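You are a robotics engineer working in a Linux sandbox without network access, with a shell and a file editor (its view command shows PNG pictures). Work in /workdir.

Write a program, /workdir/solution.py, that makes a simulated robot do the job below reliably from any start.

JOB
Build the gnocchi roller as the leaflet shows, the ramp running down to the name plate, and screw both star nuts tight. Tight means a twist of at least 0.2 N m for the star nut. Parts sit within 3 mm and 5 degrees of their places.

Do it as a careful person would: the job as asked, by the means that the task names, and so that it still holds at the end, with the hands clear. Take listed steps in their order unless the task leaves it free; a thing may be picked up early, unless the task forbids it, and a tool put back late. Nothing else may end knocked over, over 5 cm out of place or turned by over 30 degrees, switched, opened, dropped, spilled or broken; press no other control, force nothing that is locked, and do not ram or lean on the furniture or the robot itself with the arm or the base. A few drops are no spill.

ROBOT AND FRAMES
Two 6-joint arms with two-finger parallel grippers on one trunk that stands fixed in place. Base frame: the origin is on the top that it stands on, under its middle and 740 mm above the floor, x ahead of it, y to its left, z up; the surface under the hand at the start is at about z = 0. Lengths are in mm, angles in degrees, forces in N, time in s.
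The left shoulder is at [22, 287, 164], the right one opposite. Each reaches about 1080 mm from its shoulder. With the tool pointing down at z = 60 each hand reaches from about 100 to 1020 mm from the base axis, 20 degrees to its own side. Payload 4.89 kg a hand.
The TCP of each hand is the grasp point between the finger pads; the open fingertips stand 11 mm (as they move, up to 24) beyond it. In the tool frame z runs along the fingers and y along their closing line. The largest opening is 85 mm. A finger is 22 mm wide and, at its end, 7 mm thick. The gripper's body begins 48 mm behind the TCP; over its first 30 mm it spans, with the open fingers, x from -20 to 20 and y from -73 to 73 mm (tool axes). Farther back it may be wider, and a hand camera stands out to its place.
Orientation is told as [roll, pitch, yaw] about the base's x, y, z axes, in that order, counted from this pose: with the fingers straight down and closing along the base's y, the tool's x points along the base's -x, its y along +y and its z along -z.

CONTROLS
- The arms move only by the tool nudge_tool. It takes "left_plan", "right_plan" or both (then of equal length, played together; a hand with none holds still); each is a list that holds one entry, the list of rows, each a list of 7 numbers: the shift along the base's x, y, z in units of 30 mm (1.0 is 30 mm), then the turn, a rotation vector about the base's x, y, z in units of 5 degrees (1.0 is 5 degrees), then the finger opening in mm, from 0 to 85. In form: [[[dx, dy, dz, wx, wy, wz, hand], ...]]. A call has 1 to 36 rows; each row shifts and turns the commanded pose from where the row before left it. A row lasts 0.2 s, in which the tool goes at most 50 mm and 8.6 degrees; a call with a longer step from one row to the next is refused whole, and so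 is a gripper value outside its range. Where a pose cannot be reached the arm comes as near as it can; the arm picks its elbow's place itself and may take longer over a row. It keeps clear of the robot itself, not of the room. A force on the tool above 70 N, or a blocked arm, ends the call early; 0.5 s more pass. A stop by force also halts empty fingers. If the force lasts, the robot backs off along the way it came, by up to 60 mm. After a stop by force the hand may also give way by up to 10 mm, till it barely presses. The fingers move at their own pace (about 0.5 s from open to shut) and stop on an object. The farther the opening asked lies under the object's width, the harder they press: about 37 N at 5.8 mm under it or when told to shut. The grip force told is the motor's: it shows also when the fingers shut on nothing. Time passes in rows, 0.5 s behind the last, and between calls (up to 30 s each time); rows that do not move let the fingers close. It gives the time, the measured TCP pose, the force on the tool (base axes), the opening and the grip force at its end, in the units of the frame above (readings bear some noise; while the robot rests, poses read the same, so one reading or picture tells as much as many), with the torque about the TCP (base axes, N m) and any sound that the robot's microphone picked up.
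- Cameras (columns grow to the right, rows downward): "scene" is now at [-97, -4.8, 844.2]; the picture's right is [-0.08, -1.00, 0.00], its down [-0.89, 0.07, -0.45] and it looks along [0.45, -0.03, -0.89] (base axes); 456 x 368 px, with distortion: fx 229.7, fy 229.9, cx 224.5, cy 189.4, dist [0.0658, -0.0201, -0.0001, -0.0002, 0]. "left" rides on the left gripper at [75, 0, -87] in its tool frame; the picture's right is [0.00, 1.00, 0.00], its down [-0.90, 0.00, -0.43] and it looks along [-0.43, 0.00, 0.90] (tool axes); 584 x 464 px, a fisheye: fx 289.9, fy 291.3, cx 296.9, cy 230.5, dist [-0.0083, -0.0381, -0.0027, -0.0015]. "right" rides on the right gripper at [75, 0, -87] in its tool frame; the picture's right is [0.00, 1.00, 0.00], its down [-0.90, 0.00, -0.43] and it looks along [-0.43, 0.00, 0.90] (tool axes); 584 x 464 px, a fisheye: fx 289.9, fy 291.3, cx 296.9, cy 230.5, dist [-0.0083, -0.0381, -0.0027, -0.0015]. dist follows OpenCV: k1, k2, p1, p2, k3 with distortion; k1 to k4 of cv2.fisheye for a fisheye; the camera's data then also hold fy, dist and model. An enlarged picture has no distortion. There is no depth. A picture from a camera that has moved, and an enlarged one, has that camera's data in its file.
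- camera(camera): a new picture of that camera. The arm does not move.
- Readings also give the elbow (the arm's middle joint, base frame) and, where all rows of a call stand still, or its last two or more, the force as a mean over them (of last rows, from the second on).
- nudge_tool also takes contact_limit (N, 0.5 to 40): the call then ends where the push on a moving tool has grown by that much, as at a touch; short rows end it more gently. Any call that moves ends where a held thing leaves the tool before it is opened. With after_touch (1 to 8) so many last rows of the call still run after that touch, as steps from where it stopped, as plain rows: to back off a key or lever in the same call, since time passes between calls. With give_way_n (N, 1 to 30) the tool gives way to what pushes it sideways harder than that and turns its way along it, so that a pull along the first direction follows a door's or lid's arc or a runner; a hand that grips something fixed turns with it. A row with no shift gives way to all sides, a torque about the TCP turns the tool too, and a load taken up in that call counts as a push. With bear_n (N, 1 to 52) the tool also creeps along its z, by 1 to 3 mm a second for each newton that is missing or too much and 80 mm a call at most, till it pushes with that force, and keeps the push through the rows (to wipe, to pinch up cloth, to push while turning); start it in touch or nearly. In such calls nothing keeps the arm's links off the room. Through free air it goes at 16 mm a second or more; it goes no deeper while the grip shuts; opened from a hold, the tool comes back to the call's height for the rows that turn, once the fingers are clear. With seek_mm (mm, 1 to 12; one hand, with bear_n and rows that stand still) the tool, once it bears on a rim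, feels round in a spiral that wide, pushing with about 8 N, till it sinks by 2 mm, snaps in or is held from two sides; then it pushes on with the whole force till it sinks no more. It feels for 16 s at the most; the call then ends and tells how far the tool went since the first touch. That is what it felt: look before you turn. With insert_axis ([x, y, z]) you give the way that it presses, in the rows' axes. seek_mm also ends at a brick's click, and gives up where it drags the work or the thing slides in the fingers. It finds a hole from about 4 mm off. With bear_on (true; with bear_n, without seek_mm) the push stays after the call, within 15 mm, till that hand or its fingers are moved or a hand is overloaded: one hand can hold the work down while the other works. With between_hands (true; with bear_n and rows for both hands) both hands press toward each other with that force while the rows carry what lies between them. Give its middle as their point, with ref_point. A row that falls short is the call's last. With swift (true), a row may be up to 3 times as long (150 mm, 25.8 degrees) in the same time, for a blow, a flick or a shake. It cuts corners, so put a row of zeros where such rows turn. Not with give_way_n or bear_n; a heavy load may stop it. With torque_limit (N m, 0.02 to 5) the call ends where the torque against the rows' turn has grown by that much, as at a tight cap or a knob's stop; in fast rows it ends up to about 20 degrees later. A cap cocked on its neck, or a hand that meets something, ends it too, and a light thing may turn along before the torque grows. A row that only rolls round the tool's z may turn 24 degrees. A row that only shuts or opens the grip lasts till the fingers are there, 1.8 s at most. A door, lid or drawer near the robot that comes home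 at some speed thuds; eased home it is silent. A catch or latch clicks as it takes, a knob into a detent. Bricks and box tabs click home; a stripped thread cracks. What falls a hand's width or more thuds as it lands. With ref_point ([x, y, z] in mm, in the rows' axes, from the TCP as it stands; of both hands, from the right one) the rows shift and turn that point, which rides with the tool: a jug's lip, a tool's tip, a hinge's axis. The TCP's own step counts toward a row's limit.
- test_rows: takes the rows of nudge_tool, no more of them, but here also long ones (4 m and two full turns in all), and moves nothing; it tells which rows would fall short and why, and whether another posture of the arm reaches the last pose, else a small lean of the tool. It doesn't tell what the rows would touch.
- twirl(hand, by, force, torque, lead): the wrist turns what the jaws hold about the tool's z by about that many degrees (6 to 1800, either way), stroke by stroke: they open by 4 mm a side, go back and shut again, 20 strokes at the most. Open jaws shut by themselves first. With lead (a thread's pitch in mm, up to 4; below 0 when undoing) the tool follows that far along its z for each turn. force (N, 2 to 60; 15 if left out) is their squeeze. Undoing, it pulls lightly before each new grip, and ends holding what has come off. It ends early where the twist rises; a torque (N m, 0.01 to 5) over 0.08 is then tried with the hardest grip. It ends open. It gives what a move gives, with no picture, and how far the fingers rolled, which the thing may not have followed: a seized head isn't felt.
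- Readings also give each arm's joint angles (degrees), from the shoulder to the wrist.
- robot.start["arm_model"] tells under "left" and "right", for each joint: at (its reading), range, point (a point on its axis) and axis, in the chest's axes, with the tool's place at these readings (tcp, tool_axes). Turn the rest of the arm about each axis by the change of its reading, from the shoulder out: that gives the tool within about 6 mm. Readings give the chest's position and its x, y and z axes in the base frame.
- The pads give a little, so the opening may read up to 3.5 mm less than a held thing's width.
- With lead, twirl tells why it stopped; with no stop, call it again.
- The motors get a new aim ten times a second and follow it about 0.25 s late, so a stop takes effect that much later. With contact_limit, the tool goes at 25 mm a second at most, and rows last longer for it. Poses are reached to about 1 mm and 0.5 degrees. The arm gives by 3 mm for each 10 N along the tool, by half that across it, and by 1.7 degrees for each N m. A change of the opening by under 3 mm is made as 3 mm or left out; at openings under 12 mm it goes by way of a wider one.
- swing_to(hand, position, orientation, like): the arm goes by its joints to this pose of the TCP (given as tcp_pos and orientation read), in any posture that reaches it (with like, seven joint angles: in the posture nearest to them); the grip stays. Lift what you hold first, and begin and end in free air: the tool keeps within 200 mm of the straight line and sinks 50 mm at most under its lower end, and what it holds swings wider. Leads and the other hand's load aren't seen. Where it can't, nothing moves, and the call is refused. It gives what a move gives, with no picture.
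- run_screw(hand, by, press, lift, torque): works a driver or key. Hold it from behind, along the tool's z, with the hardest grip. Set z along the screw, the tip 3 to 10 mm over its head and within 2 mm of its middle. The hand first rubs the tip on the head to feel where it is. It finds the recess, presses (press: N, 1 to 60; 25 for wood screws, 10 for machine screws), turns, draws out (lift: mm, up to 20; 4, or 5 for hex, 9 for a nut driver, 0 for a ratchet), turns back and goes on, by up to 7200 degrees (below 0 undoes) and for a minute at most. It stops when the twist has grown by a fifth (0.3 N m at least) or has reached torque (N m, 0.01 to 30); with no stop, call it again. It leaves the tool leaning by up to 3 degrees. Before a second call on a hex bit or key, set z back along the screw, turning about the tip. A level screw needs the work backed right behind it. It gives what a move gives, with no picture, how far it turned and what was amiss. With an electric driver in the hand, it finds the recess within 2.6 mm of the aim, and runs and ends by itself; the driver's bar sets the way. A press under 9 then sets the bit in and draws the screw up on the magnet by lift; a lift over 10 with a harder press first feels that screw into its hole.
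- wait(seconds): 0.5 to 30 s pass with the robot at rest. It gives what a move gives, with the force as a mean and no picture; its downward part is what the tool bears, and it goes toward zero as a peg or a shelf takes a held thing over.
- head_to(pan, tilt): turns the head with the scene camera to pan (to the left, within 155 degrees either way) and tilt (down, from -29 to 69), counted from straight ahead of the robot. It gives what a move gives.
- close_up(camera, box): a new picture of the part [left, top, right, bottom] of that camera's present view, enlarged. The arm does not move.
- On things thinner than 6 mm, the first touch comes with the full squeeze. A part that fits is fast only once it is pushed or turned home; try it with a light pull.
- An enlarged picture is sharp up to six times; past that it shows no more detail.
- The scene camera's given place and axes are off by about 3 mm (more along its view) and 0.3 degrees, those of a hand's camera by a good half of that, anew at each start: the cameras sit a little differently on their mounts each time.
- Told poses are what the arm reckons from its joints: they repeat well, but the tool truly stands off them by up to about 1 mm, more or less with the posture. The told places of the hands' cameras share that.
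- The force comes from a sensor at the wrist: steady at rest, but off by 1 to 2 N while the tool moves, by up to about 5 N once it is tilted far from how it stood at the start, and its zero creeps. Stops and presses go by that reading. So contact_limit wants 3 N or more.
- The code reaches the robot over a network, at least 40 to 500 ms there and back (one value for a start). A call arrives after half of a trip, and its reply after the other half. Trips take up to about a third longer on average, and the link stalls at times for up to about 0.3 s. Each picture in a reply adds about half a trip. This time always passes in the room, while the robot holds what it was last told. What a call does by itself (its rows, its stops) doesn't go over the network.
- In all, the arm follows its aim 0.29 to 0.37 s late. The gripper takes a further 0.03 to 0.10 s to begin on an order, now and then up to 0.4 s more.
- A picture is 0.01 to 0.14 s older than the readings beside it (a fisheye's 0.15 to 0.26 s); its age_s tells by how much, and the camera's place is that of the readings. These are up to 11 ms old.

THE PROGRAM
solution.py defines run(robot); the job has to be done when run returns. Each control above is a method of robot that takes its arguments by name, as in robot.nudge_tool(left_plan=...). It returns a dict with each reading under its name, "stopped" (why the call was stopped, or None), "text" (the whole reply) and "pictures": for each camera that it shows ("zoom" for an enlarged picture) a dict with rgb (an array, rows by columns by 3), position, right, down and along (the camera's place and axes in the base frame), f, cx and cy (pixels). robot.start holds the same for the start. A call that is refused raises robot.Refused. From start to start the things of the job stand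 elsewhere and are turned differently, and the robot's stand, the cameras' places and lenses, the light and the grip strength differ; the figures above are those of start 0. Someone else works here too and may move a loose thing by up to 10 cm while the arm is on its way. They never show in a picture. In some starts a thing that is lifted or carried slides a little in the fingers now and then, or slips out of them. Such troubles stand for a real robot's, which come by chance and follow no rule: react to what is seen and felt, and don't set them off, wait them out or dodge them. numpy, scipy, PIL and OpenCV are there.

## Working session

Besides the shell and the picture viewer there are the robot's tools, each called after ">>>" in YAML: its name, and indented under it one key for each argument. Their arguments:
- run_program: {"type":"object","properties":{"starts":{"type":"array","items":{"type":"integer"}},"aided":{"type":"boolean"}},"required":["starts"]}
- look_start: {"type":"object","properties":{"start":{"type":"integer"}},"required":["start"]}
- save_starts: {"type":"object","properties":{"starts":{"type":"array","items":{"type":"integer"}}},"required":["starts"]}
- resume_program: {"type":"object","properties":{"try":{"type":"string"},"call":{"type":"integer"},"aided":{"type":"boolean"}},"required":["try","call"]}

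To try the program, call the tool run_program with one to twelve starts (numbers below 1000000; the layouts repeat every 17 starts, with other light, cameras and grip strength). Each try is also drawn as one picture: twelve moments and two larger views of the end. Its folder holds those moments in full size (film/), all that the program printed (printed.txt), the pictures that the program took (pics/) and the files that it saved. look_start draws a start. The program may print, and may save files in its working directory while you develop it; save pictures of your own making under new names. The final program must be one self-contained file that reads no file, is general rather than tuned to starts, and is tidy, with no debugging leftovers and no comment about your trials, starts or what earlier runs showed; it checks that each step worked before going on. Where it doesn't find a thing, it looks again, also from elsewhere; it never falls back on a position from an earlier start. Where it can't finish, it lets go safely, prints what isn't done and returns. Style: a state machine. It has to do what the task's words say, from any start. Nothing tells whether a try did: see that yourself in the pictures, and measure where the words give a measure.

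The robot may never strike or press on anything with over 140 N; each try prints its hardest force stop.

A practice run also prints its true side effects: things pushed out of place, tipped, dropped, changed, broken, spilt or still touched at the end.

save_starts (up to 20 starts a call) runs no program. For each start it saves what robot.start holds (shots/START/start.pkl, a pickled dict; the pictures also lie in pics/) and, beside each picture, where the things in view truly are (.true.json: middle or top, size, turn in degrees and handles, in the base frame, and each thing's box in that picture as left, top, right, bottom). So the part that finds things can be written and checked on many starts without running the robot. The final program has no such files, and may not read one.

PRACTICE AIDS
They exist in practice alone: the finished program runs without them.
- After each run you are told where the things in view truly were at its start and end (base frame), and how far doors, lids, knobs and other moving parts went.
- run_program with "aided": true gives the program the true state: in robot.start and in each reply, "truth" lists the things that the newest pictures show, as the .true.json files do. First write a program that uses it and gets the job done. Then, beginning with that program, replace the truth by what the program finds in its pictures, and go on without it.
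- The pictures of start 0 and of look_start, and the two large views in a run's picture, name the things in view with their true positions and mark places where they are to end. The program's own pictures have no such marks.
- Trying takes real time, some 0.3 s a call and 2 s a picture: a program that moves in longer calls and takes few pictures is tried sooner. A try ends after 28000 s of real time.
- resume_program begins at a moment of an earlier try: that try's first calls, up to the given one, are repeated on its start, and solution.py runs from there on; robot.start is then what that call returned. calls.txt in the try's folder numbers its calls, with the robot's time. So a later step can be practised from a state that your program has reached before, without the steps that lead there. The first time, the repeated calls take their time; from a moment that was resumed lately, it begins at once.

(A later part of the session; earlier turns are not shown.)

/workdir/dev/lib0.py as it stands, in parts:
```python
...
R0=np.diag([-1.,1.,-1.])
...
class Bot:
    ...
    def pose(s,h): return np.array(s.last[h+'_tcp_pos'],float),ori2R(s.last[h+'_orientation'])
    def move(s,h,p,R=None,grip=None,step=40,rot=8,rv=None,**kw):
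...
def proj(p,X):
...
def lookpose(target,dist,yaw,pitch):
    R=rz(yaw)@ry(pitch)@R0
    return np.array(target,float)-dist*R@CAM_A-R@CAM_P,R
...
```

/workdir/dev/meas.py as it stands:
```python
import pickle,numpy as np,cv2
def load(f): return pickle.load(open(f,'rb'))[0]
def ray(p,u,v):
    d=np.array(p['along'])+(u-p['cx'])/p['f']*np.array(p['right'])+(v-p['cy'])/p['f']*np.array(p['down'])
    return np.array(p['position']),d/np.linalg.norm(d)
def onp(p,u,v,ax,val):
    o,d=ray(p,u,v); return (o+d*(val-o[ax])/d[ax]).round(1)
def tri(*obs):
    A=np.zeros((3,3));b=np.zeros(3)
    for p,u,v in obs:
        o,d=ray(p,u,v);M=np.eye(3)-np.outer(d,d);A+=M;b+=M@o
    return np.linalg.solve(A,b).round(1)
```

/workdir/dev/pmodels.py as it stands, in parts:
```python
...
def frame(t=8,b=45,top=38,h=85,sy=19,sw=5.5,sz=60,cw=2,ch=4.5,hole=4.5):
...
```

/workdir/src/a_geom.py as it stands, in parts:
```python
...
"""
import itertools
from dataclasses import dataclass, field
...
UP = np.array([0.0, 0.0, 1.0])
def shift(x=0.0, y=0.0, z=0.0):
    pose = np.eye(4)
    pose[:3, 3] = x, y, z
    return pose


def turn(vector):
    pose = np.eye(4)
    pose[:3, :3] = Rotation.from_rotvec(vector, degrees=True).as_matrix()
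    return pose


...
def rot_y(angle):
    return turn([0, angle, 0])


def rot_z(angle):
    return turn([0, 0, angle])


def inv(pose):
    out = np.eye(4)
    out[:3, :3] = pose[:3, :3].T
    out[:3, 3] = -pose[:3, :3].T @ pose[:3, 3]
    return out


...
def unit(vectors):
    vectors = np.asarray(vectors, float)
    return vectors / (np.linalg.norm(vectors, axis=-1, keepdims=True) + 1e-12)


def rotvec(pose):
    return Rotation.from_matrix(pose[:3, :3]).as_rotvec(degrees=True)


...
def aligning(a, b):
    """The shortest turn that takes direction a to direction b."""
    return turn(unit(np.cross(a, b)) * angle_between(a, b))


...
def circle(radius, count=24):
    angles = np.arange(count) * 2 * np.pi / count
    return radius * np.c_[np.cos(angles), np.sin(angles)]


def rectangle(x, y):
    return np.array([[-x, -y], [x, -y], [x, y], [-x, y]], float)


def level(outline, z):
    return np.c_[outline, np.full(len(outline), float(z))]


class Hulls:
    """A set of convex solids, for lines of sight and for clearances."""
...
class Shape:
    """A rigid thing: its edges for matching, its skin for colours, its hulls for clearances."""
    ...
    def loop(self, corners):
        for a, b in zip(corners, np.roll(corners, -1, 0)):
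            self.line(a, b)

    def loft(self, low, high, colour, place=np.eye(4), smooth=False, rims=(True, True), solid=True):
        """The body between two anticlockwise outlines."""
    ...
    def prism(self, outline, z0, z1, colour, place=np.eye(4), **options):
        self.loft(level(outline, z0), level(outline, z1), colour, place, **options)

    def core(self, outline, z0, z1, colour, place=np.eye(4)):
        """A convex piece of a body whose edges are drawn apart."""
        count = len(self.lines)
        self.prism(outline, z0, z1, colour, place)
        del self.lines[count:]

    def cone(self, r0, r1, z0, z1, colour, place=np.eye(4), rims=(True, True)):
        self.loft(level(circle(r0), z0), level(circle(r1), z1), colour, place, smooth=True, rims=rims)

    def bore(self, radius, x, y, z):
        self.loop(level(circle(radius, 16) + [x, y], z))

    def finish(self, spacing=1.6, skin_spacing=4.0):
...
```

View /workdir/view/a.png

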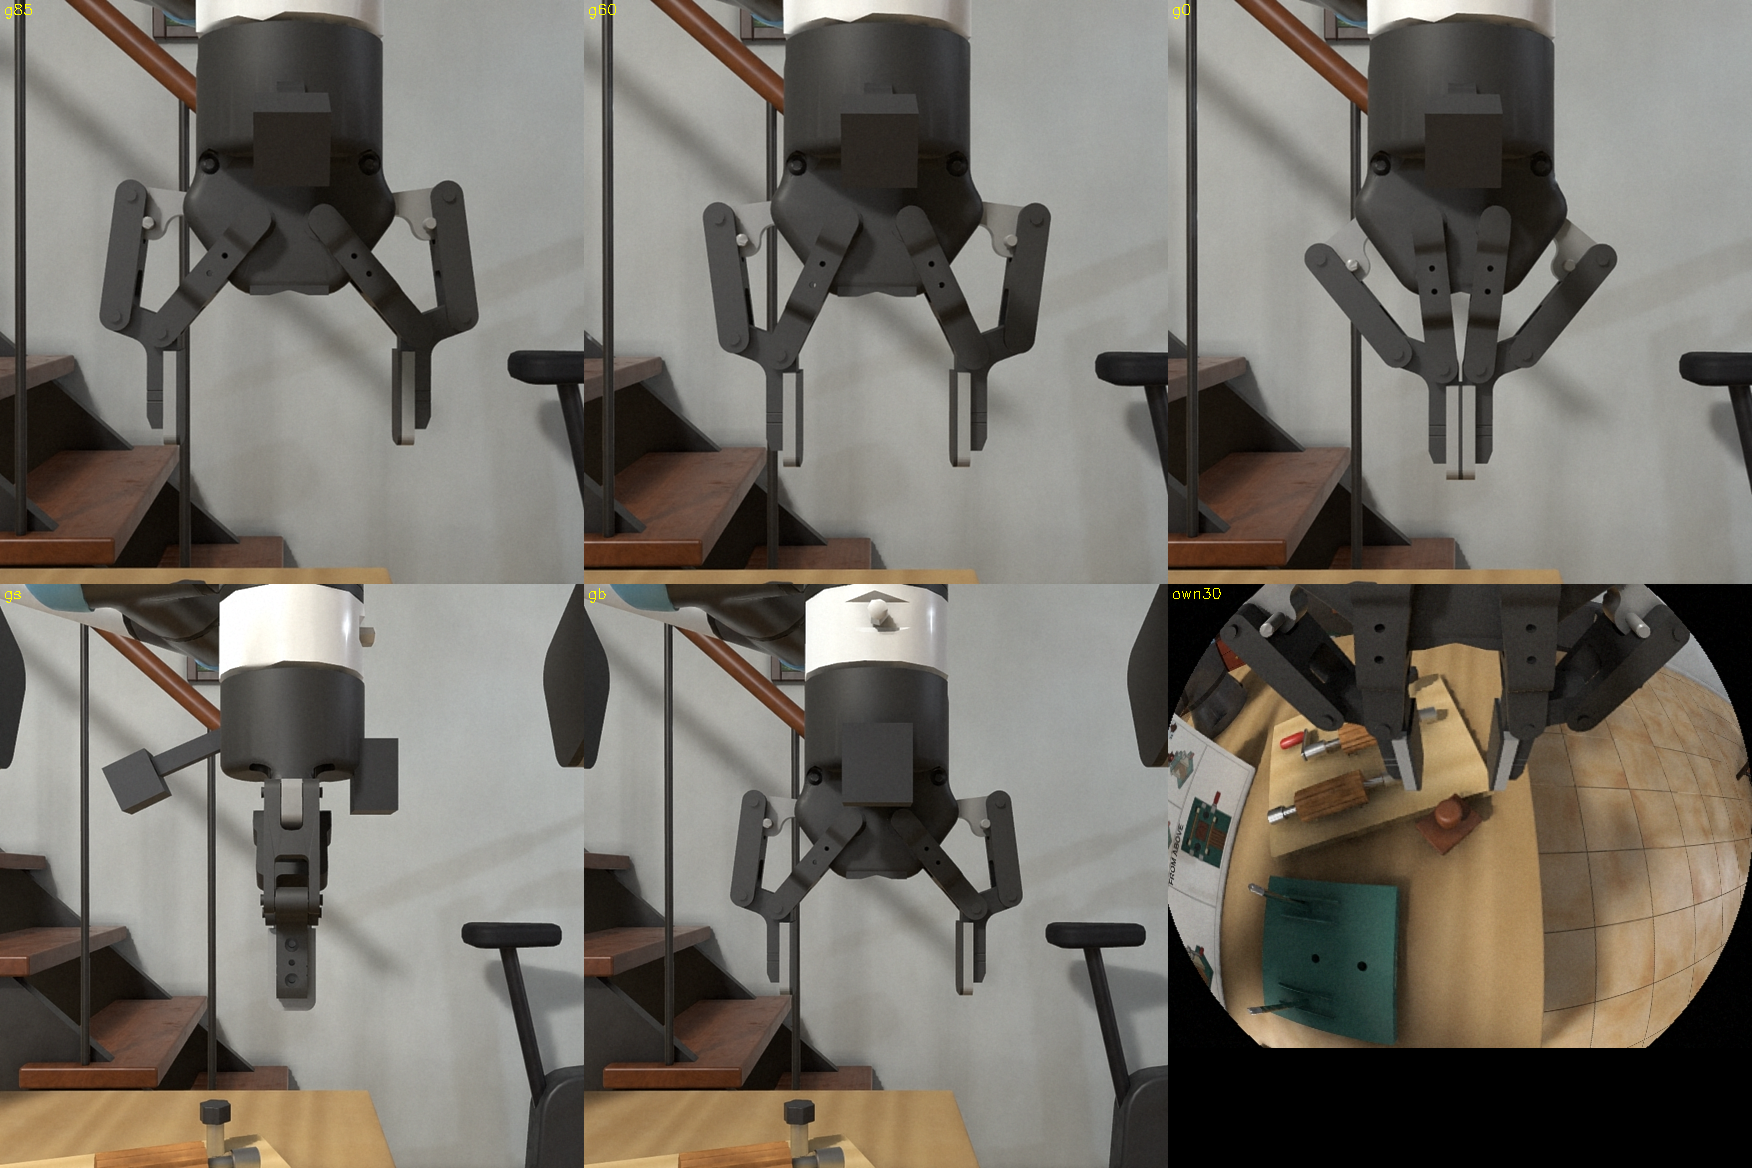

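```bash
cd /workdir/runs/003_start1; python3 -c "
import cv2,pickle,numpy as np
d=pickle.load(open('../../shots/1/start.pkl','rb'))['pictures']['scene']
c=cv2.resize(d['rgb'][205:325,135:300,::-1],None,fx=5,fy=5,interpolation=cv2.INTER_CUBIC)
b=cv2.imread('leaf1.png'); b=cv2.copyMakeBorder(b,0,16,0,0,0)
cv2.imwrite('../../view/d.png',np.hstack([b,c]))
for n in ['sc','leaf1']:
    p=pickle.load(open(n+'.pkl','rb'))[0]; print({k:(v if k!='rgb' else v.shape) for k,v in p.items()})
for s in range(17):
    d=pickle.load(open('../../shots/%d/start.pkl'%s,'rb'));print(s,[(d['pictures'][c]['f'],d['pictures'][c]['rgb'].shape[:2]) for c in ('scene','left','right')],d['arm_model']['left']['point'][0],d['chest position'])
" && echo ok
```

```text
{'position': array([-90.5,   3.8, 850.6]), 'right': array([ 0.0545, -0.9985,  0.    ]), 'down': array([-0.8414, -0.046 , -0.5384]), 'along': array([ 0.5376,  0.0294, -0.8427]), 'f': 476.6, 'cx': 214.3, 'cy': 184.6, 'age_s': 0.043, 'rgb': (373, 456, 3)}
{'position': array([511.6,  19.8, 278.8]), 'right': array([-0.0027, -1.    , -0.001 ]), 'down': array([-4.933e-01,  6.000e-04,  8.699e-01]), 'along': array([-0.8699,  0.0029, -0.4933]), 'f': 268.2, 'cx': 283.4, 'cy': 350.1, 'age_s': 0.176, 'rgb': (584, 584, 3)}
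0 [(229.7, (368, 456)), (289.9, (464, 584)), (289.9, (464, 584))] [60.0, 420.0, 0.0] [0.1, 0.3, 163.9]
1 [(185.6, (368, 456)), (289.9, (464, 584)), (289.9, (464, 584))] [60.0, 420.0, 0.0] [-0.0, 0.1, 163.8]
2 [(205.7, (368, 456)), (289.9, (464, 584)), (289.9, (464, 584))] [60.0, 420.0, 0.0] [-0.1, -0.2, 163.8]
3 [(222.4, (368, 456)), (289.9, (464, 584)), (289.9, (464, 584))] [60.0, 420.0, 0.0] [0.0, 0.1, 163.9]
4 [(207.9, (368, 456)), (289.9, (464, 584)), (289.9, (464, 584))] [60.0, 420.0, 0.0] [0.1, 0.1, 164.0]
5 [(203.6, (368, 456)), (289.9, (464, 584)), (289.9, (464, 584))] [60.0, 420.0, 0.0] [0.1, 0.1, 164.0]
6 [(225.1, (368, 456)), (289.9, (464, 584)), (289.9, (464, 584))] [60.0, 420.0, 0.0] [-0.1, -0.1, 164.1]
7 [(218.6, (368, 456)), (289.9, (464, 584)), (289.9, (464, 584))] [60.0, 420.0, 0.0] [-0.0, -0.1, 163.8]
8 [(174.3, (368, 456)), (289.9, (464, 584)), (289.9, (464, 584))] [60.0, 420.0, 0.0] [0.1, 0.2, 164.0]
9 [(181.7, (368, 456)), (289.9, (464, 584)), (289.9, (464, 584))] [60.0, 420.0, 0.0] [0.1, -0.0, 164.0]
10 [(181.4, (368, 456)), (289.9, (464, 584)), (289.9, (464, 584))] [60.0, 420.0, 0.0] [-0.2, 0.1, 164.0]
11 [(215.0, (368, 456)), (289.9, (464, 584)), (289.9, (464, 584))] [60.0, 420.0, 0.0] [0.0, -0.3, 164.1]
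12 [(196.2, (368, 456)), (289.9, (464, 584)), (289.9, (464, 584))] [60.0, 420.0, 0.0] [0.1, -0.0, 163.8]
13 [(219.0, (368, 456)), (289.9, (464, 584)), (289.9, (464, 584))] [60.0, 420.0, 0.0] [0.1, 0.1, 164.2]
14 [(203.8, (368, 456)), (289.9, (464, 584)), (289.9, (464, 584))] [60.0, 420.0, 0.0] [0.0, 0.1, 164.1]
15 [(192.9, (368, 456)), (289.9, (464, 584)), (289.9, (464, 584))] [60.0, 420.0, 0.0] [-0.0, 0.2, 163.8]
16 [(231.6, (368, 456)), (289.9, (464, 584)), (289.9, (464, 584))] [60.0, 420.0, 0.0] [0.0, -0.0, 164.0]
ok
```

View /workdir/view/d.png

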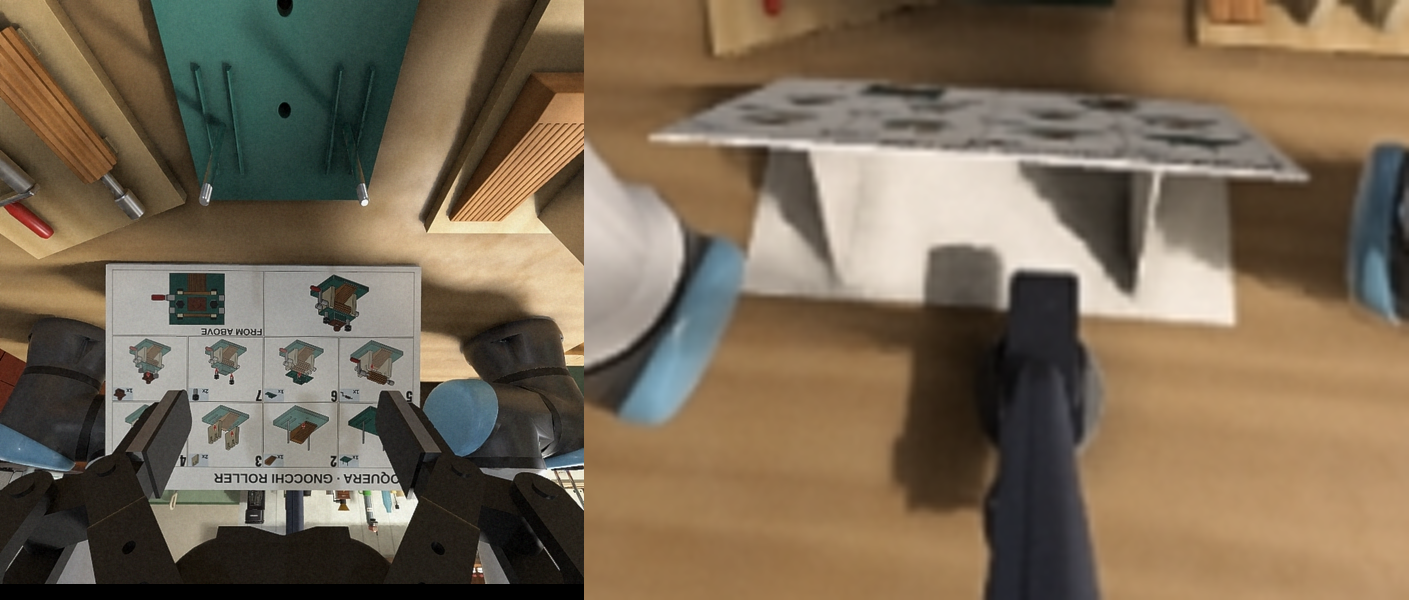

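```bash
cd /workdir/dev; python3 -c "
from meas import *
import meas
l=load('../runs/003_start1/leaf1.pkl')
d=pickle.load(open('../shots/1/start.pkl','rb'))['pictures']['scene']
K=np.array([[d['f'],0,d['cx']],[0,d['fy'],d['cy']],[0,0,1]])
def S(u,v):
    q=cv2.undistortPoints(np.array([[[135+(u-584+.5)/5-.5,205+(v+.5)/5-.5]]]),K,np.array(d['dist']))[0,0]
    return (d,q[0]*d['f']+d['cx'],q[1]*d['f']+d['cy'])
print('top',tri((l,104,490),S(650,138)),tri((l,421,490),S(1308,178)))
print('bot',tri((l,106,264),S(778,79)),tri((l,420,264),S(1221,101)),onp(l,106,264,2,5),onp(l,420,264,2,5))
print('foot',onp(*S(1235,325),2,4),onp(*S(745,294),2,4),'strut',onp(*S(1133,292),2,4),onp(*S(835,285),2,4))
print('mast foot',onp(*S(1040,392),2,10),onp(*S(1103,392),2,10),onp(*S(978,392),2,10))
for z in(100,150,200,250,300): print('block',z,onp(*S(1012,272),2,z),onp(*S(1077,274),2,z))
print('pole',onp(*S(985,595),0,-40),onp(*S(1102,595),0,-40),onp(l,286,495,0,-30),onp(l,304,495,0,-30))
f=load('../runs/005_start1/fr_a.pkl'); print('board',onp(f,69,726-584,2,16),onp(f,548,726-584,2,16))
r=load('../runs/005_start1/rol_a.pkl')
from scipy.spatial.transform import Rotation as Rot
R=Rot.from_euler('z',109.4,degrees=True).as_matrix()
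for q in [(52,141),(440,3)]: print('rb',(onp(r,*q,2,16)-[440,269,0])@R)
for c in [(425.65,189.98,34),(457.3,280.81,34)]: print('roller on board',((np.array(c)-[440,269,0])@R).round(1))
"
```

```text
top [106.1 262.2 264.9] [ 104.1 -162.   263.6]
bot [255.7 266.6   0.7] [ 258.5 -158.7    4.4] [259.8 255.4   5. ] [ 259.1 -159.6    5. ]
foot [  60.3 -157.4    4. ] [ 62.7 258.5   4. ] strut [ 81.  -72.2   4. ] [ 73.2 183.5   4. ]
mast foot [ 0.6  3.5 10. ] [  3.5 -47.1  10. ] [-2.  53.3 10. ]
block 100 [ 70.7  29.2 100. ] [ 71.9 -20.8 100. ]
block 150 [ 59.9  27.5 150. ] [ 61.1 -19.2 150. ]
block 200 [ 49.2  25.8 200. ] [ 50.3 -17.5 200. ]
block 250 [ 38.4  24.1 250. ] [ 39.5 -15.9 250. ]
block 300 [ 27.7  22.4 300. ] [ 28.7 -14.2 300. ]
pole [ -40.   -38.8 1939.9] [ -40.    79.5 2086.8] [-30.   16.7 267.7] [-30.  -15.3 267.7]
board [ 315.8 -356.8   16. ] [ 315.6 -139.3   16. ]
rb [-107.80535404  134.01793029   16.        ]
rb [110.22547046 133.57120072  16.        ]
roller on board [-69.8  39.8  34. ]
roller on board [  5.4 -20.2  34. ]
```

```bash
cd /workdir; cat > src/b_shapes.py <<'E'


# ---------------------------------------------------------------- the things of the job

ALONG_X = rot_y(90)
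SIDEWAYS = np.array([[0, 0, 1, 0], [1, 0, 0, 0], [0, 1, 0, 0], [0, 0, 0, 1.0]])
BOARD_TOP, BASE_TOP, ROD_TOP = 16.0, 20.0, 121.0
ROD_X, ROD_Y, SLOT_Y = 49.0, 15.0, 18.5


def base_shape():
    """The name plate is on the side toward -y."""
    shape = Shape()
    shape.prism(rectangle(80, 75), 0, BASE_TOP, "teal")
    for y in (5, -45):
        shape.bore(4.75, 0, y, BASE_TOP)
    for side in (-1, 1):
        place = shift(side * ROD_X, ROD_Y)
        shape.cone(3, 3, BASE_TOP, 106, "steel", place, rims=(False, True))
        shape.cone(3, 3, 106, ROD_TOP - 1, "steel", place, rims=(False, False))
        shape.cone(3, 2, ROD_TOP - 1, ROD_TOP, "steel", place, rims=(False, True))
        for x in (-11, 11):
            shape.prism(rectangle(2, 34) + [x, 0], BASE_TOP, BASE_TOP + 3, "teal", place)
    return shape.finish()


def ramp_shape():
    """The low end is toward -y; the pegs hang under z = 0."""
    shape = Shape()
    shape.prism(np.array([(-55, 0), (55, 0), (55, 36), (39, 36), (-55, 8.0)]), -27, 27, "wood", SIDEWAYS)
    for y in (-25, 25):
        shape.cone(4, 4, -12, 0, "steel", shift(y=y), rims=(True, False))
    return shape.finish()


def frame_shape():
    shape = Shape()
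    near, far = SLOT_Y - 5.6, SLOT_Y + 5.6
    half = [(45, 0), (38, 85), (far + 2.3, 85), (far, 81), (far, 60), (near, 60), (near, 81), (near - 2.3, 85)]
    outline = np.array(half + [(-y, z) for y, z in half[::-1]], float)
    shape.prism(outline, -8, 8, "cream", SIDEWAYS, solid=False)
    shape.core(np.array([(-45, 0), (45, 0), (40, 60), (-40, 60.0)]), -8, 8, "cream", SIDEWAYS)
    shape.core(np.r_[[(-near, 59), (near, 59)], outline[6:10]], -8, 8, "cream", SIDEWAYS)
    for place in (SIDEWAYS, rot_z(180) @ SIDEWAYS):
        shape.core(np.r_[[(far, 59), (40, 59)], outline[1:4]], -8, 8, "cream", place)
    shape.bore(3.75, 0, 0, 85)
    return shape.finish()


def roller_shape(crank):
    """The axle runs along x; a crank sits at its +x end and hangs toward -z."""
    shape = Shape()
    shape.cone(17.8, 17.8, -39, 39, "wood", ALONG_X)
    for place, end in ((ALONG_X, 88 if crank else 81), (rot_z(180) @ ALONG_X, 81)):
        shape.cone(5, 5, 39, 60.6, "steel", place, rims=(False, False))
        shape.cone(8.9, 8.9, 60.6, end, "steel", place)
    if crank:
        shape.prism(rectangle(6, 29) + [0, -22.6], 88, 93, "steel", SIDEWAYS)
        place = shift(z=-45.2) @ ALONG_X
        shape.cone(6, 8, 94, 99, "red", place, rims=(False, False))
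        shape.cone(8, 8, 99, 128, "red", place, rims=(False, False))
        shape.cone(8, 5.5, 128, 132, "red", place, rims=(False, True))
    return shape.finish()


def hopper_shape():
    shape = Shape()
    for low, high, outer in ((0, 5, rectangle(63.9, 27.9)), (5, 34, rectangle(25.4, 18.4))):
        inner = rectangle(22, 15)
        shape.prism(outer, low, high, "teal", solid=False)
        for i in range(4):
            shape.core(np.array([outer[i - 1], outer[i], inner[i], inner[i - 1]]), low, high, "teal")
    for z in (0, 34):
        shape.loop(level(rectangle(22, 15), z))
    for x, z in itertools.product((-ROD_X, ROD_X), (0, 5)):
        shape.bore(4.5, x, 0, z)
    return shape.finish()


def nut_shape():
    shape = Shape()
    shape.cone(7.5, 7.5, 0, 28, "steel", rims=(True, False))
    ring = circle(1, 36)
    star = ring * (12.15 + 0.95 * np.cos(6 * np.arctan2(ring[:, 1], ring[:, 0])))[:, None]
    shape.prism(star, 28, 42, "black", smooth=True, solid=False)
    shape.core(circle(11.3), 28, 42, "black")
    return shape.finish(spacing=1.0, skin_spacing=2.5)


def pusher_shape():
    shape = Shape()
    shape.loft(level(rectangle(19, 12), 0), level(rectangle(21, 14), 3), "brown", rims=(True, True))
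    shape.prism(rectangle(21, 14), 3, 29, "brown", rims=(False, False))
    shape.prism(rectangle(27, 20), 29, 33.8, "brown")
    shape.cone(7.2, 7.2, 33.8, 41, "brown", rims=(True, False))
    for r0, r1, z0, z1 in ((7.2, 11, 41, 45), (11, 11, 45, 57.5), (11, 8.5, 57.5, 60.2)):
        shape.cone(r0, r1, z0, z1, "brown", rims=(False, False))
    return shape.finish(skin_spacing=3.0)


def board_shape(pegs=(), chocks=()):
    shape = Shape()
    shape.prism(rectangle(110, 135), 0, BOARD_TOP, "board")
    for x, y in pegs:
        shape.cone(3, 3, BOARD_TOP, 38, "board", shift(x, y), rims=(False, True))
    for (x, y), dx, dy in itertools.product(chocks, (-15, 15), (-28, 28)):
        shape.core(rectangle(3, 7) + [x + dx, y + dy], BOARD_TOP, 20, "board")
    return shape.finish(spacing=4.0, skin_spacing=10.0)


def leaflet_shape():
    """A card that leans toward +y on a foot with two struts."""
    shape = Shape()
    shape.prism(np.array([(-97, 3), (-93, 1), (59, 262), (55, 265.0)]), -210, 210, "paper", SIDEWAYS)
    shape.prism(rectangle(210, 95) + [0, 3], 0, 4, "paper", rims=(False, True))
    for x in (-126, 126):
        shape.core(np.array([(-88, 4), (88, 4), (20, 190.0)]), x - 2, x + 2, "paper", SIDEWAYS)
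    return shape.finish(spacing=6.0, skin_spacing=12.0)


def mast_shape():
    shape = Shape()
    shape.cone(52, 52, 0, 20, "black")
    shape.cone(24, 24, 20, 760, "black")
    shape.prism(rectangle(45, 26) + [22, 0], 60, 240, "black")
    return shape.finish(spacing=15.0, skin_spacing=15.0)
E
cat > src/c_arm.py <<'E'


# ---------------------------------------------------------------- the robot's own shape

HANDS = ("left", "right")
DOWNWARD = rot_y(180)
WIDEST = 85.0
CAMERA_PLACE = np.array([75.0, 0.0, -87.0])
CAMERA_TILT = 25.5


def knuckle(gap):
    """Angle of a finger's inner link, and y and z of its far joint in the tool frame."""
    y = gap / 2 + 7.2
    angle = np.arcsin((y - 12.7) / 57.15)
    return angle, y, 57.15 * np.cos(angle) - 76.5


def fingertip(gap):
    """How far the fingertips stand beyond the TCP."""
    return knuckle(gap)[2] + 43.9


def link_outline(a, b, radius):
    points = np.r_[circle(radius, 8) + a, circle(radius, 8) + b]
    return points[ConvexHull(points).vertices]


@functools.cache
def gripper_shape(gap):
    """The gripper in the tool frame, at an opening in whole mm."""
    shape = Shape()
    angle, y, z = knuckle(gap)
    swing = np.radians(34.8) - angle
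    upper, lower = (30.6 + 31.5 * np.cos(swing), -83 + 31.5 * np.sin(swing)), (y + 16.5, z - 6)
    for place in (SIDEWAYS, rot_z(180) @ SIDEWAYS):
        shape.prism(rectangle(3.5, 18.75) + [gap / 2 + 3.5, z + 25.15], -11, 11, "black", place)
        shape.prism(rectangle(3, 18.5) + [gap / 2 + 10, z + 19], -8.5, 8.5, "black", place)
        for a, b, half in (((y, z), lower, 15), ((12.7, -76.5), (y, z), 19.5), (upper, lower, 15),
                           ((30.6, -83), upper, 7)):
            shape.prism(link_outline(a, b, 6.6), -half, half, "black", place)
    shape.prism(np.array([(-37, -103), (37, -103), (41, -78), (17, -48), (-17, -48), (-41, -78.0)]),
                -19, 19, "black", SIDEWAYS)
    shape.prism(circle(38, 12), -160, -95, "black")
    shape.prism(rectangle(13, 16) + [-43, 0], -120, -82, "black")
    shape.in_view = Hulls(shape.hulls.solids)
    shape.prism(rectangle(13, 13), -26, 0, "black", shift(*CAMERA_PLACE) @ rot_y(-CAMERA_TILT))
    shape.prism(rectangle(22, 6) + [-32, 0], -18, -6, "black", shift(*CAMERA_PLACE) @ rot_y(-CAMERA_TILT))
    shape.finish(spacing=5.0, skin_spacing=7.0)
    return shape


class Arm:
    """Where an arm's links lie for a pose of its tool, in the posture that the arm starts in."""

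    def __init__(self, model, chest):
        points = np.array(model["point"]) + chest
        across = np.array(model["axis"][1])
        spans = [np.linalg.norm(np.cross(points[b] - points[a], across)) for a, b in ((1, 3), (3, 4))]
        self.root = points[0]
        self.upper, self.fore = spans
        self.offset = (points[6] - points[0]) @ across
        self.wrist = np.linalg.norm(np.cross(points[6] - points[4], points[6] - model["tcp"] - chest)) \
            / np.linalg.norm(points[6] - model["tcp"] - chest)
        self.wrist = np.sqrt(self.wrist ** 2 - (self.offset - (points[4] - points[0]) @ across) ** 2)
        self.hand = np.linalg.norm(np.cross(model["tcp"] + chest - points[5], model["axis"][5]))
        self.ranges = np.array(model["range"])

    def posture(self, poses):
        """For each tool pose: whether it is in reach, the wrist's roll, and the links as (from, to, radius)."""
        along = poses[:, :3, 2]
        centre = poses[:, :3, 3] - self.hand * along
        out = centre - self.root
        flat = np.hypot(out[:, 0], out[:, 1])
        bearing = np.arctan2(out[:, 1], out[:, 0]) - np.arcsin(np.clip(self.offset / flat, -1, 1))
        ahead = np.c_[np.cos(bearing), np.sin(bearing), 0 * bearing]
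        across = np.cross(UP, ahead)
        stub = unit(np.cross(along, across))
        wrist = centre - self.wrist * stub
        x, z = np.einsum("ij,ij->i", wrist - self.root, ahead), wrist[:, 2] - self.root[2]
        span = np.hypot(x, z)
        bend = np.arccos(np.clip((span ** 2 - self.upper ** 2 - self.fore ** 2) / (2 * self.upper * self.fore), -1, 1))
        lean = np.arctan2(x, z) - np.arctan2(self.fore * np.sin(bend), self.upper + self.fore * np.cos(bend))
        pitch = np.degrees(lean + bend - np.arctan2(-stub[:, 2], np.einsum("ij,ij->i", stub, ahead)))
        roll = np.degrees(np.arctan2(np.einsum("ij,ij->i", poses[:, :3, 0], np.cross(along, stub)),
                                     -np.einsum("ij,ij->i", poses[:, :3, 0], stub)))
        fine = (flat > abs(self.offset) + 40) & (np.abs(np.einsum("ij,ij->i", along, across)) < 0.93)
        for joint, angle, spare in ((1, np.degrees(lean), 20), (3, np.degrees(bend), 12), (4, pitch, 10), (6, roll, 5)):
            fine &= (angle > self.ranges[joint, 0] + spare) & (angle < self.ranges[joint, 1] - spare)
        side = np.sign(self.offset) * across
        root = np.tile(self.root, (len(poses), 1))
        elbow = root + self.upper * (np.sin(lean)[:, None] * ahead + np.cos(lean)[:, None] * UP)
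        links = [(root + 38 * side, root + 158 * side, 60), (root + 138 * side, elbow + 138 * side, 50),
                 (elbow + 27 * side, elbow + 147 * side, 56), (elbow + 7 * side, wrist - 127 * side, 40),
                 (wrist - 147 * side, wrist, 42), (wrist - 10 * stub, centre, 42),
                 (centre - 20 * along, centre + 70 * along, 42)]
        return fine, roll, links

    def balls(self, poses):
        """Reach, roll, and the links as rows of balls: centres (pose, ball, 3) and radii."""
        fine, roll, links = self.posture(poses)
        centres, radii = [], []
        for a, b, radius in links:
            count = int(np.linalg.norm(b[0] - a[0]) / 25) + 2
            centres.append(a[:, None] + np.linspace(0, 1, count)[:, None] * (b - a)[:, None])
            radii += [radius] * count
        return fine, roll, np.concatenate(centres, 1), np.array(radii, float)

    def sweep(self, start, end, step=30.0, step_angle=7.0):
        """Tool poses along a straight move, rolling the way round that the wrist allows."""
        swing = rotvec(aligning(start[:3, 2], end[:3, 2]))
        spin = rotvec(inv(turn(swing) @ start) @ end)[2]
        for total in (spin, spin - 360 * np.sign(spin)):
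            count = int(max(np.linalg.norm(end[:3, 3] - start[:3, 3]) / step,
                            (np.linalg.norm(swing) + abs(total)) / step_angle)) + 1
            shares = np.linspace(0, 1, count + 1)[:, None]
            poses = np.tile(np.eye(4), (count + 1, 1, 1))
            poses[:, :3, :3] = (Rotation.from_rotvec(shares * swing, degrees=True).as_matrix() @ start[:3, :3]
                                @ Rotation.from_rotvec(shares * UP * total, degrees=True).as_matrix())
            poses[:, :3, 3] = start[:3, 3] + shares * (end[:3, 3] - start[:3, 3])
            if np.abs(np.diff(self.posture(poses)[1])).max() < 180:
                break
        return poses
E
sed -i 's/^import itertools/import functools\nimport itertools/' src/a_geom.py
cat > dev/t_arm.py <<'E'
import pickle,time
for f in 'a_geom b_shapes c_arm'.split(): exec(open(f'/workdir/src/{f}.py').read())
d=pickle.load(open('/workdir/shots/1/start.pkl','rb'))
t=time.time()
for n,s in dict(base=base_shape(),ramp=ramp_shape(),frame=frame_shape(),rol=roller_shape(0),cr=roller_shape(1),hop=hopper_shape(),nut=nut_shape(),pus=pusher_shape(),b=board_shape([(0,0)],[(0,0)]),l=leaflet_shape(),m=mast_shape(),g=gripper_shape(40)).items():
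    print(n,len(s.edge_points),len(s.skin_points),len(s.hulls.solids),round(s.radius))
print(time.time()-t,fingertip(85),fingertip(0))
for h,p,o,j in [('left',[400.5,20,251],[-0.1,-34.9,179.9],[27.5,18.9,0,80.5,67.6,74.8,-156.9]),('right',[559.3,-168.5,280.5],[0,-64.5,90],[-11.8,4.5,0,110.2,91.8,27.9,-115.7]),('left',d['left_tcp_pos'],d['left_orientation'],d['left_elbow'])]:
    a=Arm(d['arm_model'][h],np.array(d['chest position'])); print(vars(a).keys(),a.upper,a.fore,a.offset,a.wrist,a.hand)
    T=np.eye(4); T[:3,:3]=Rotation.from_euler('xyz',o,degrees=True).as_matrix(); T=shift(*p)@T@DOWNWARD
    fine,roll,links=a.posture(T[None]); print(fine,roll,j,links[3][0].round(1),np.linalg.norm(links[3][0]-links[3][1]))
E
python3 dev/t_arm.py
```

```text
base 4760 4119 11 125
ramp 936 1273 3 66
frame 710 1247 4 62
rol 2712 936 5 81
cr 3596 1200 9 111
hop 1016 1476 8 72
nut 1368 495 2 24
pus 946 1217 7 38
b 676 1357 6 175
l 692 3408 4 267
m 1380 733 3 385
g 1612 1425 17 109
0.11362528800964355 10.955969740094183 24.284729936952324
dict_keys(['root', 'upper', 'fore', 'offset', 'wrist', 'hand', 'ranges']) 424.9997731201937 391.9702574587171 -134.04025000000004 100.15011590706482 242.10815154487875
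[ True] [-156.95790986] [27.5, 18.9, 0, 80.5, 67.6, 74.8, -156.9] [[179.2 350.1 565.7]] 391.9702595252801
dict_keys(['root', 'upper', 'fore', 'offset', 'wrist', 'hand', 'ranges']) 425.0068675334512 391.9599660777943 134.03861 99.91635160761874 241.98490564004626
[ True] [115.80222417] [-11.8, 4.5, 0, 110.2, 91.8, 27.9, -115.7] [[  94.7 -420.   587.4]] 391.95996797943246
dict_keys(['root', 'upper', 'fore', 'offset', 'wrist', 'hand', 'ranges']) 424.9997731201937 391.9702574587171 -134.04025000000004 100.15011590706482 242.10815154487875
[ True] [14.72064806] [95.0, 404.0, 587.0] [[ 94.8 403.7 587.1]] 391.97025952528014
```

```bash
cd /workdir; cat > dev/ex2.py <<'E'
def run(robot):
    b=Bot(robot); out=[]
    truth={}
    def note(r):
        for t in r.get('truth') or []: truth[(t['name'],tuple(t['centre']))]=t
    def keep(tag,r,key):
        out.append((tag,r['pictures'][key],{k:v for k,v in r.items() if k not in('pictures','text')})); note(r)
    note(robot.start)
    for h,s in(('left',1),('right',-1)):
        p,R=b.pose(h); b.move(h,[p[0],p[1],520]); b.move(h,[330,s*260,580])
    b.last=robot.head_to(pan=0,tilt=62)
    r=robot.camera(camera='scene'); keep('scene',r,'scene'); P=r['pictures']['scene']
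    for x in(150,510):
        for y in(-320,0,320):
            q=proj(P,[[x+a*190,y+c*175,0] for a in(-1,1) for c in(-1,1)])
            keep('tile',robot.close_up(camera='scene',box=[int(q[:,0].min()),int(q[:,1].min()),int(q[:,0].max())+1,int(q[:,1].max())+1]),'zoom')
    T=list(truth.values())
    def of(n): return [np.array(t['centre']) for t in T if t['name']==n]
    base=of('gnocchi roller base')[0]
    fb=(of('ridged ramp')[0]+of('hopper')[0])/2; rb=(of('plain roller')[0]+of('crank roller')[0])/2
    nuts=sorted(of('star nut'),key=lambda c:c[1])
    def lookat(h,c,dist,half,yaw,pitch,tag):
        p,R=lookpose(c,dist,yaw,pitch); b.move(h,[p[0],p[1],max(p[2],b.pose(h)[0][2]-100)],R); b.move(h,p,R); b.move(h,p,R)
        keep(tag,robot.close_up(camera=h,box=[297-half,230-half,297+half,230+half]),'zoom')
    lookat('right',fb,420,140,0,10,'wide')
    lookat('right',of('side frame')[0],240,110,60,0,'near')
    lookat('right',nuts[0],200,100,-60,0,'near')
    lookat('right',base,330,110,-90,0,'near')
    p,R=b.pose('right'); b.move('right',[p[0],p[1],450],R0); b.move('right',[330,-260,580])
    lookat('left',(rb*2+nuts[-1])/3,420,140,-20,10,'wide')
    lookat('left',of('dough pusher')[0],220,110,-80,0,'near')
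    lookat('left',nuts[-1],200,100,-30,0,'near')
    pickle.dump((out,robot.start['arm_model'],robot.start['chest position']),open('survey.pkl','wb'))
E
cat dev/lib0.py dev/ex2.py > solution.py
```

```text
(no output)
```

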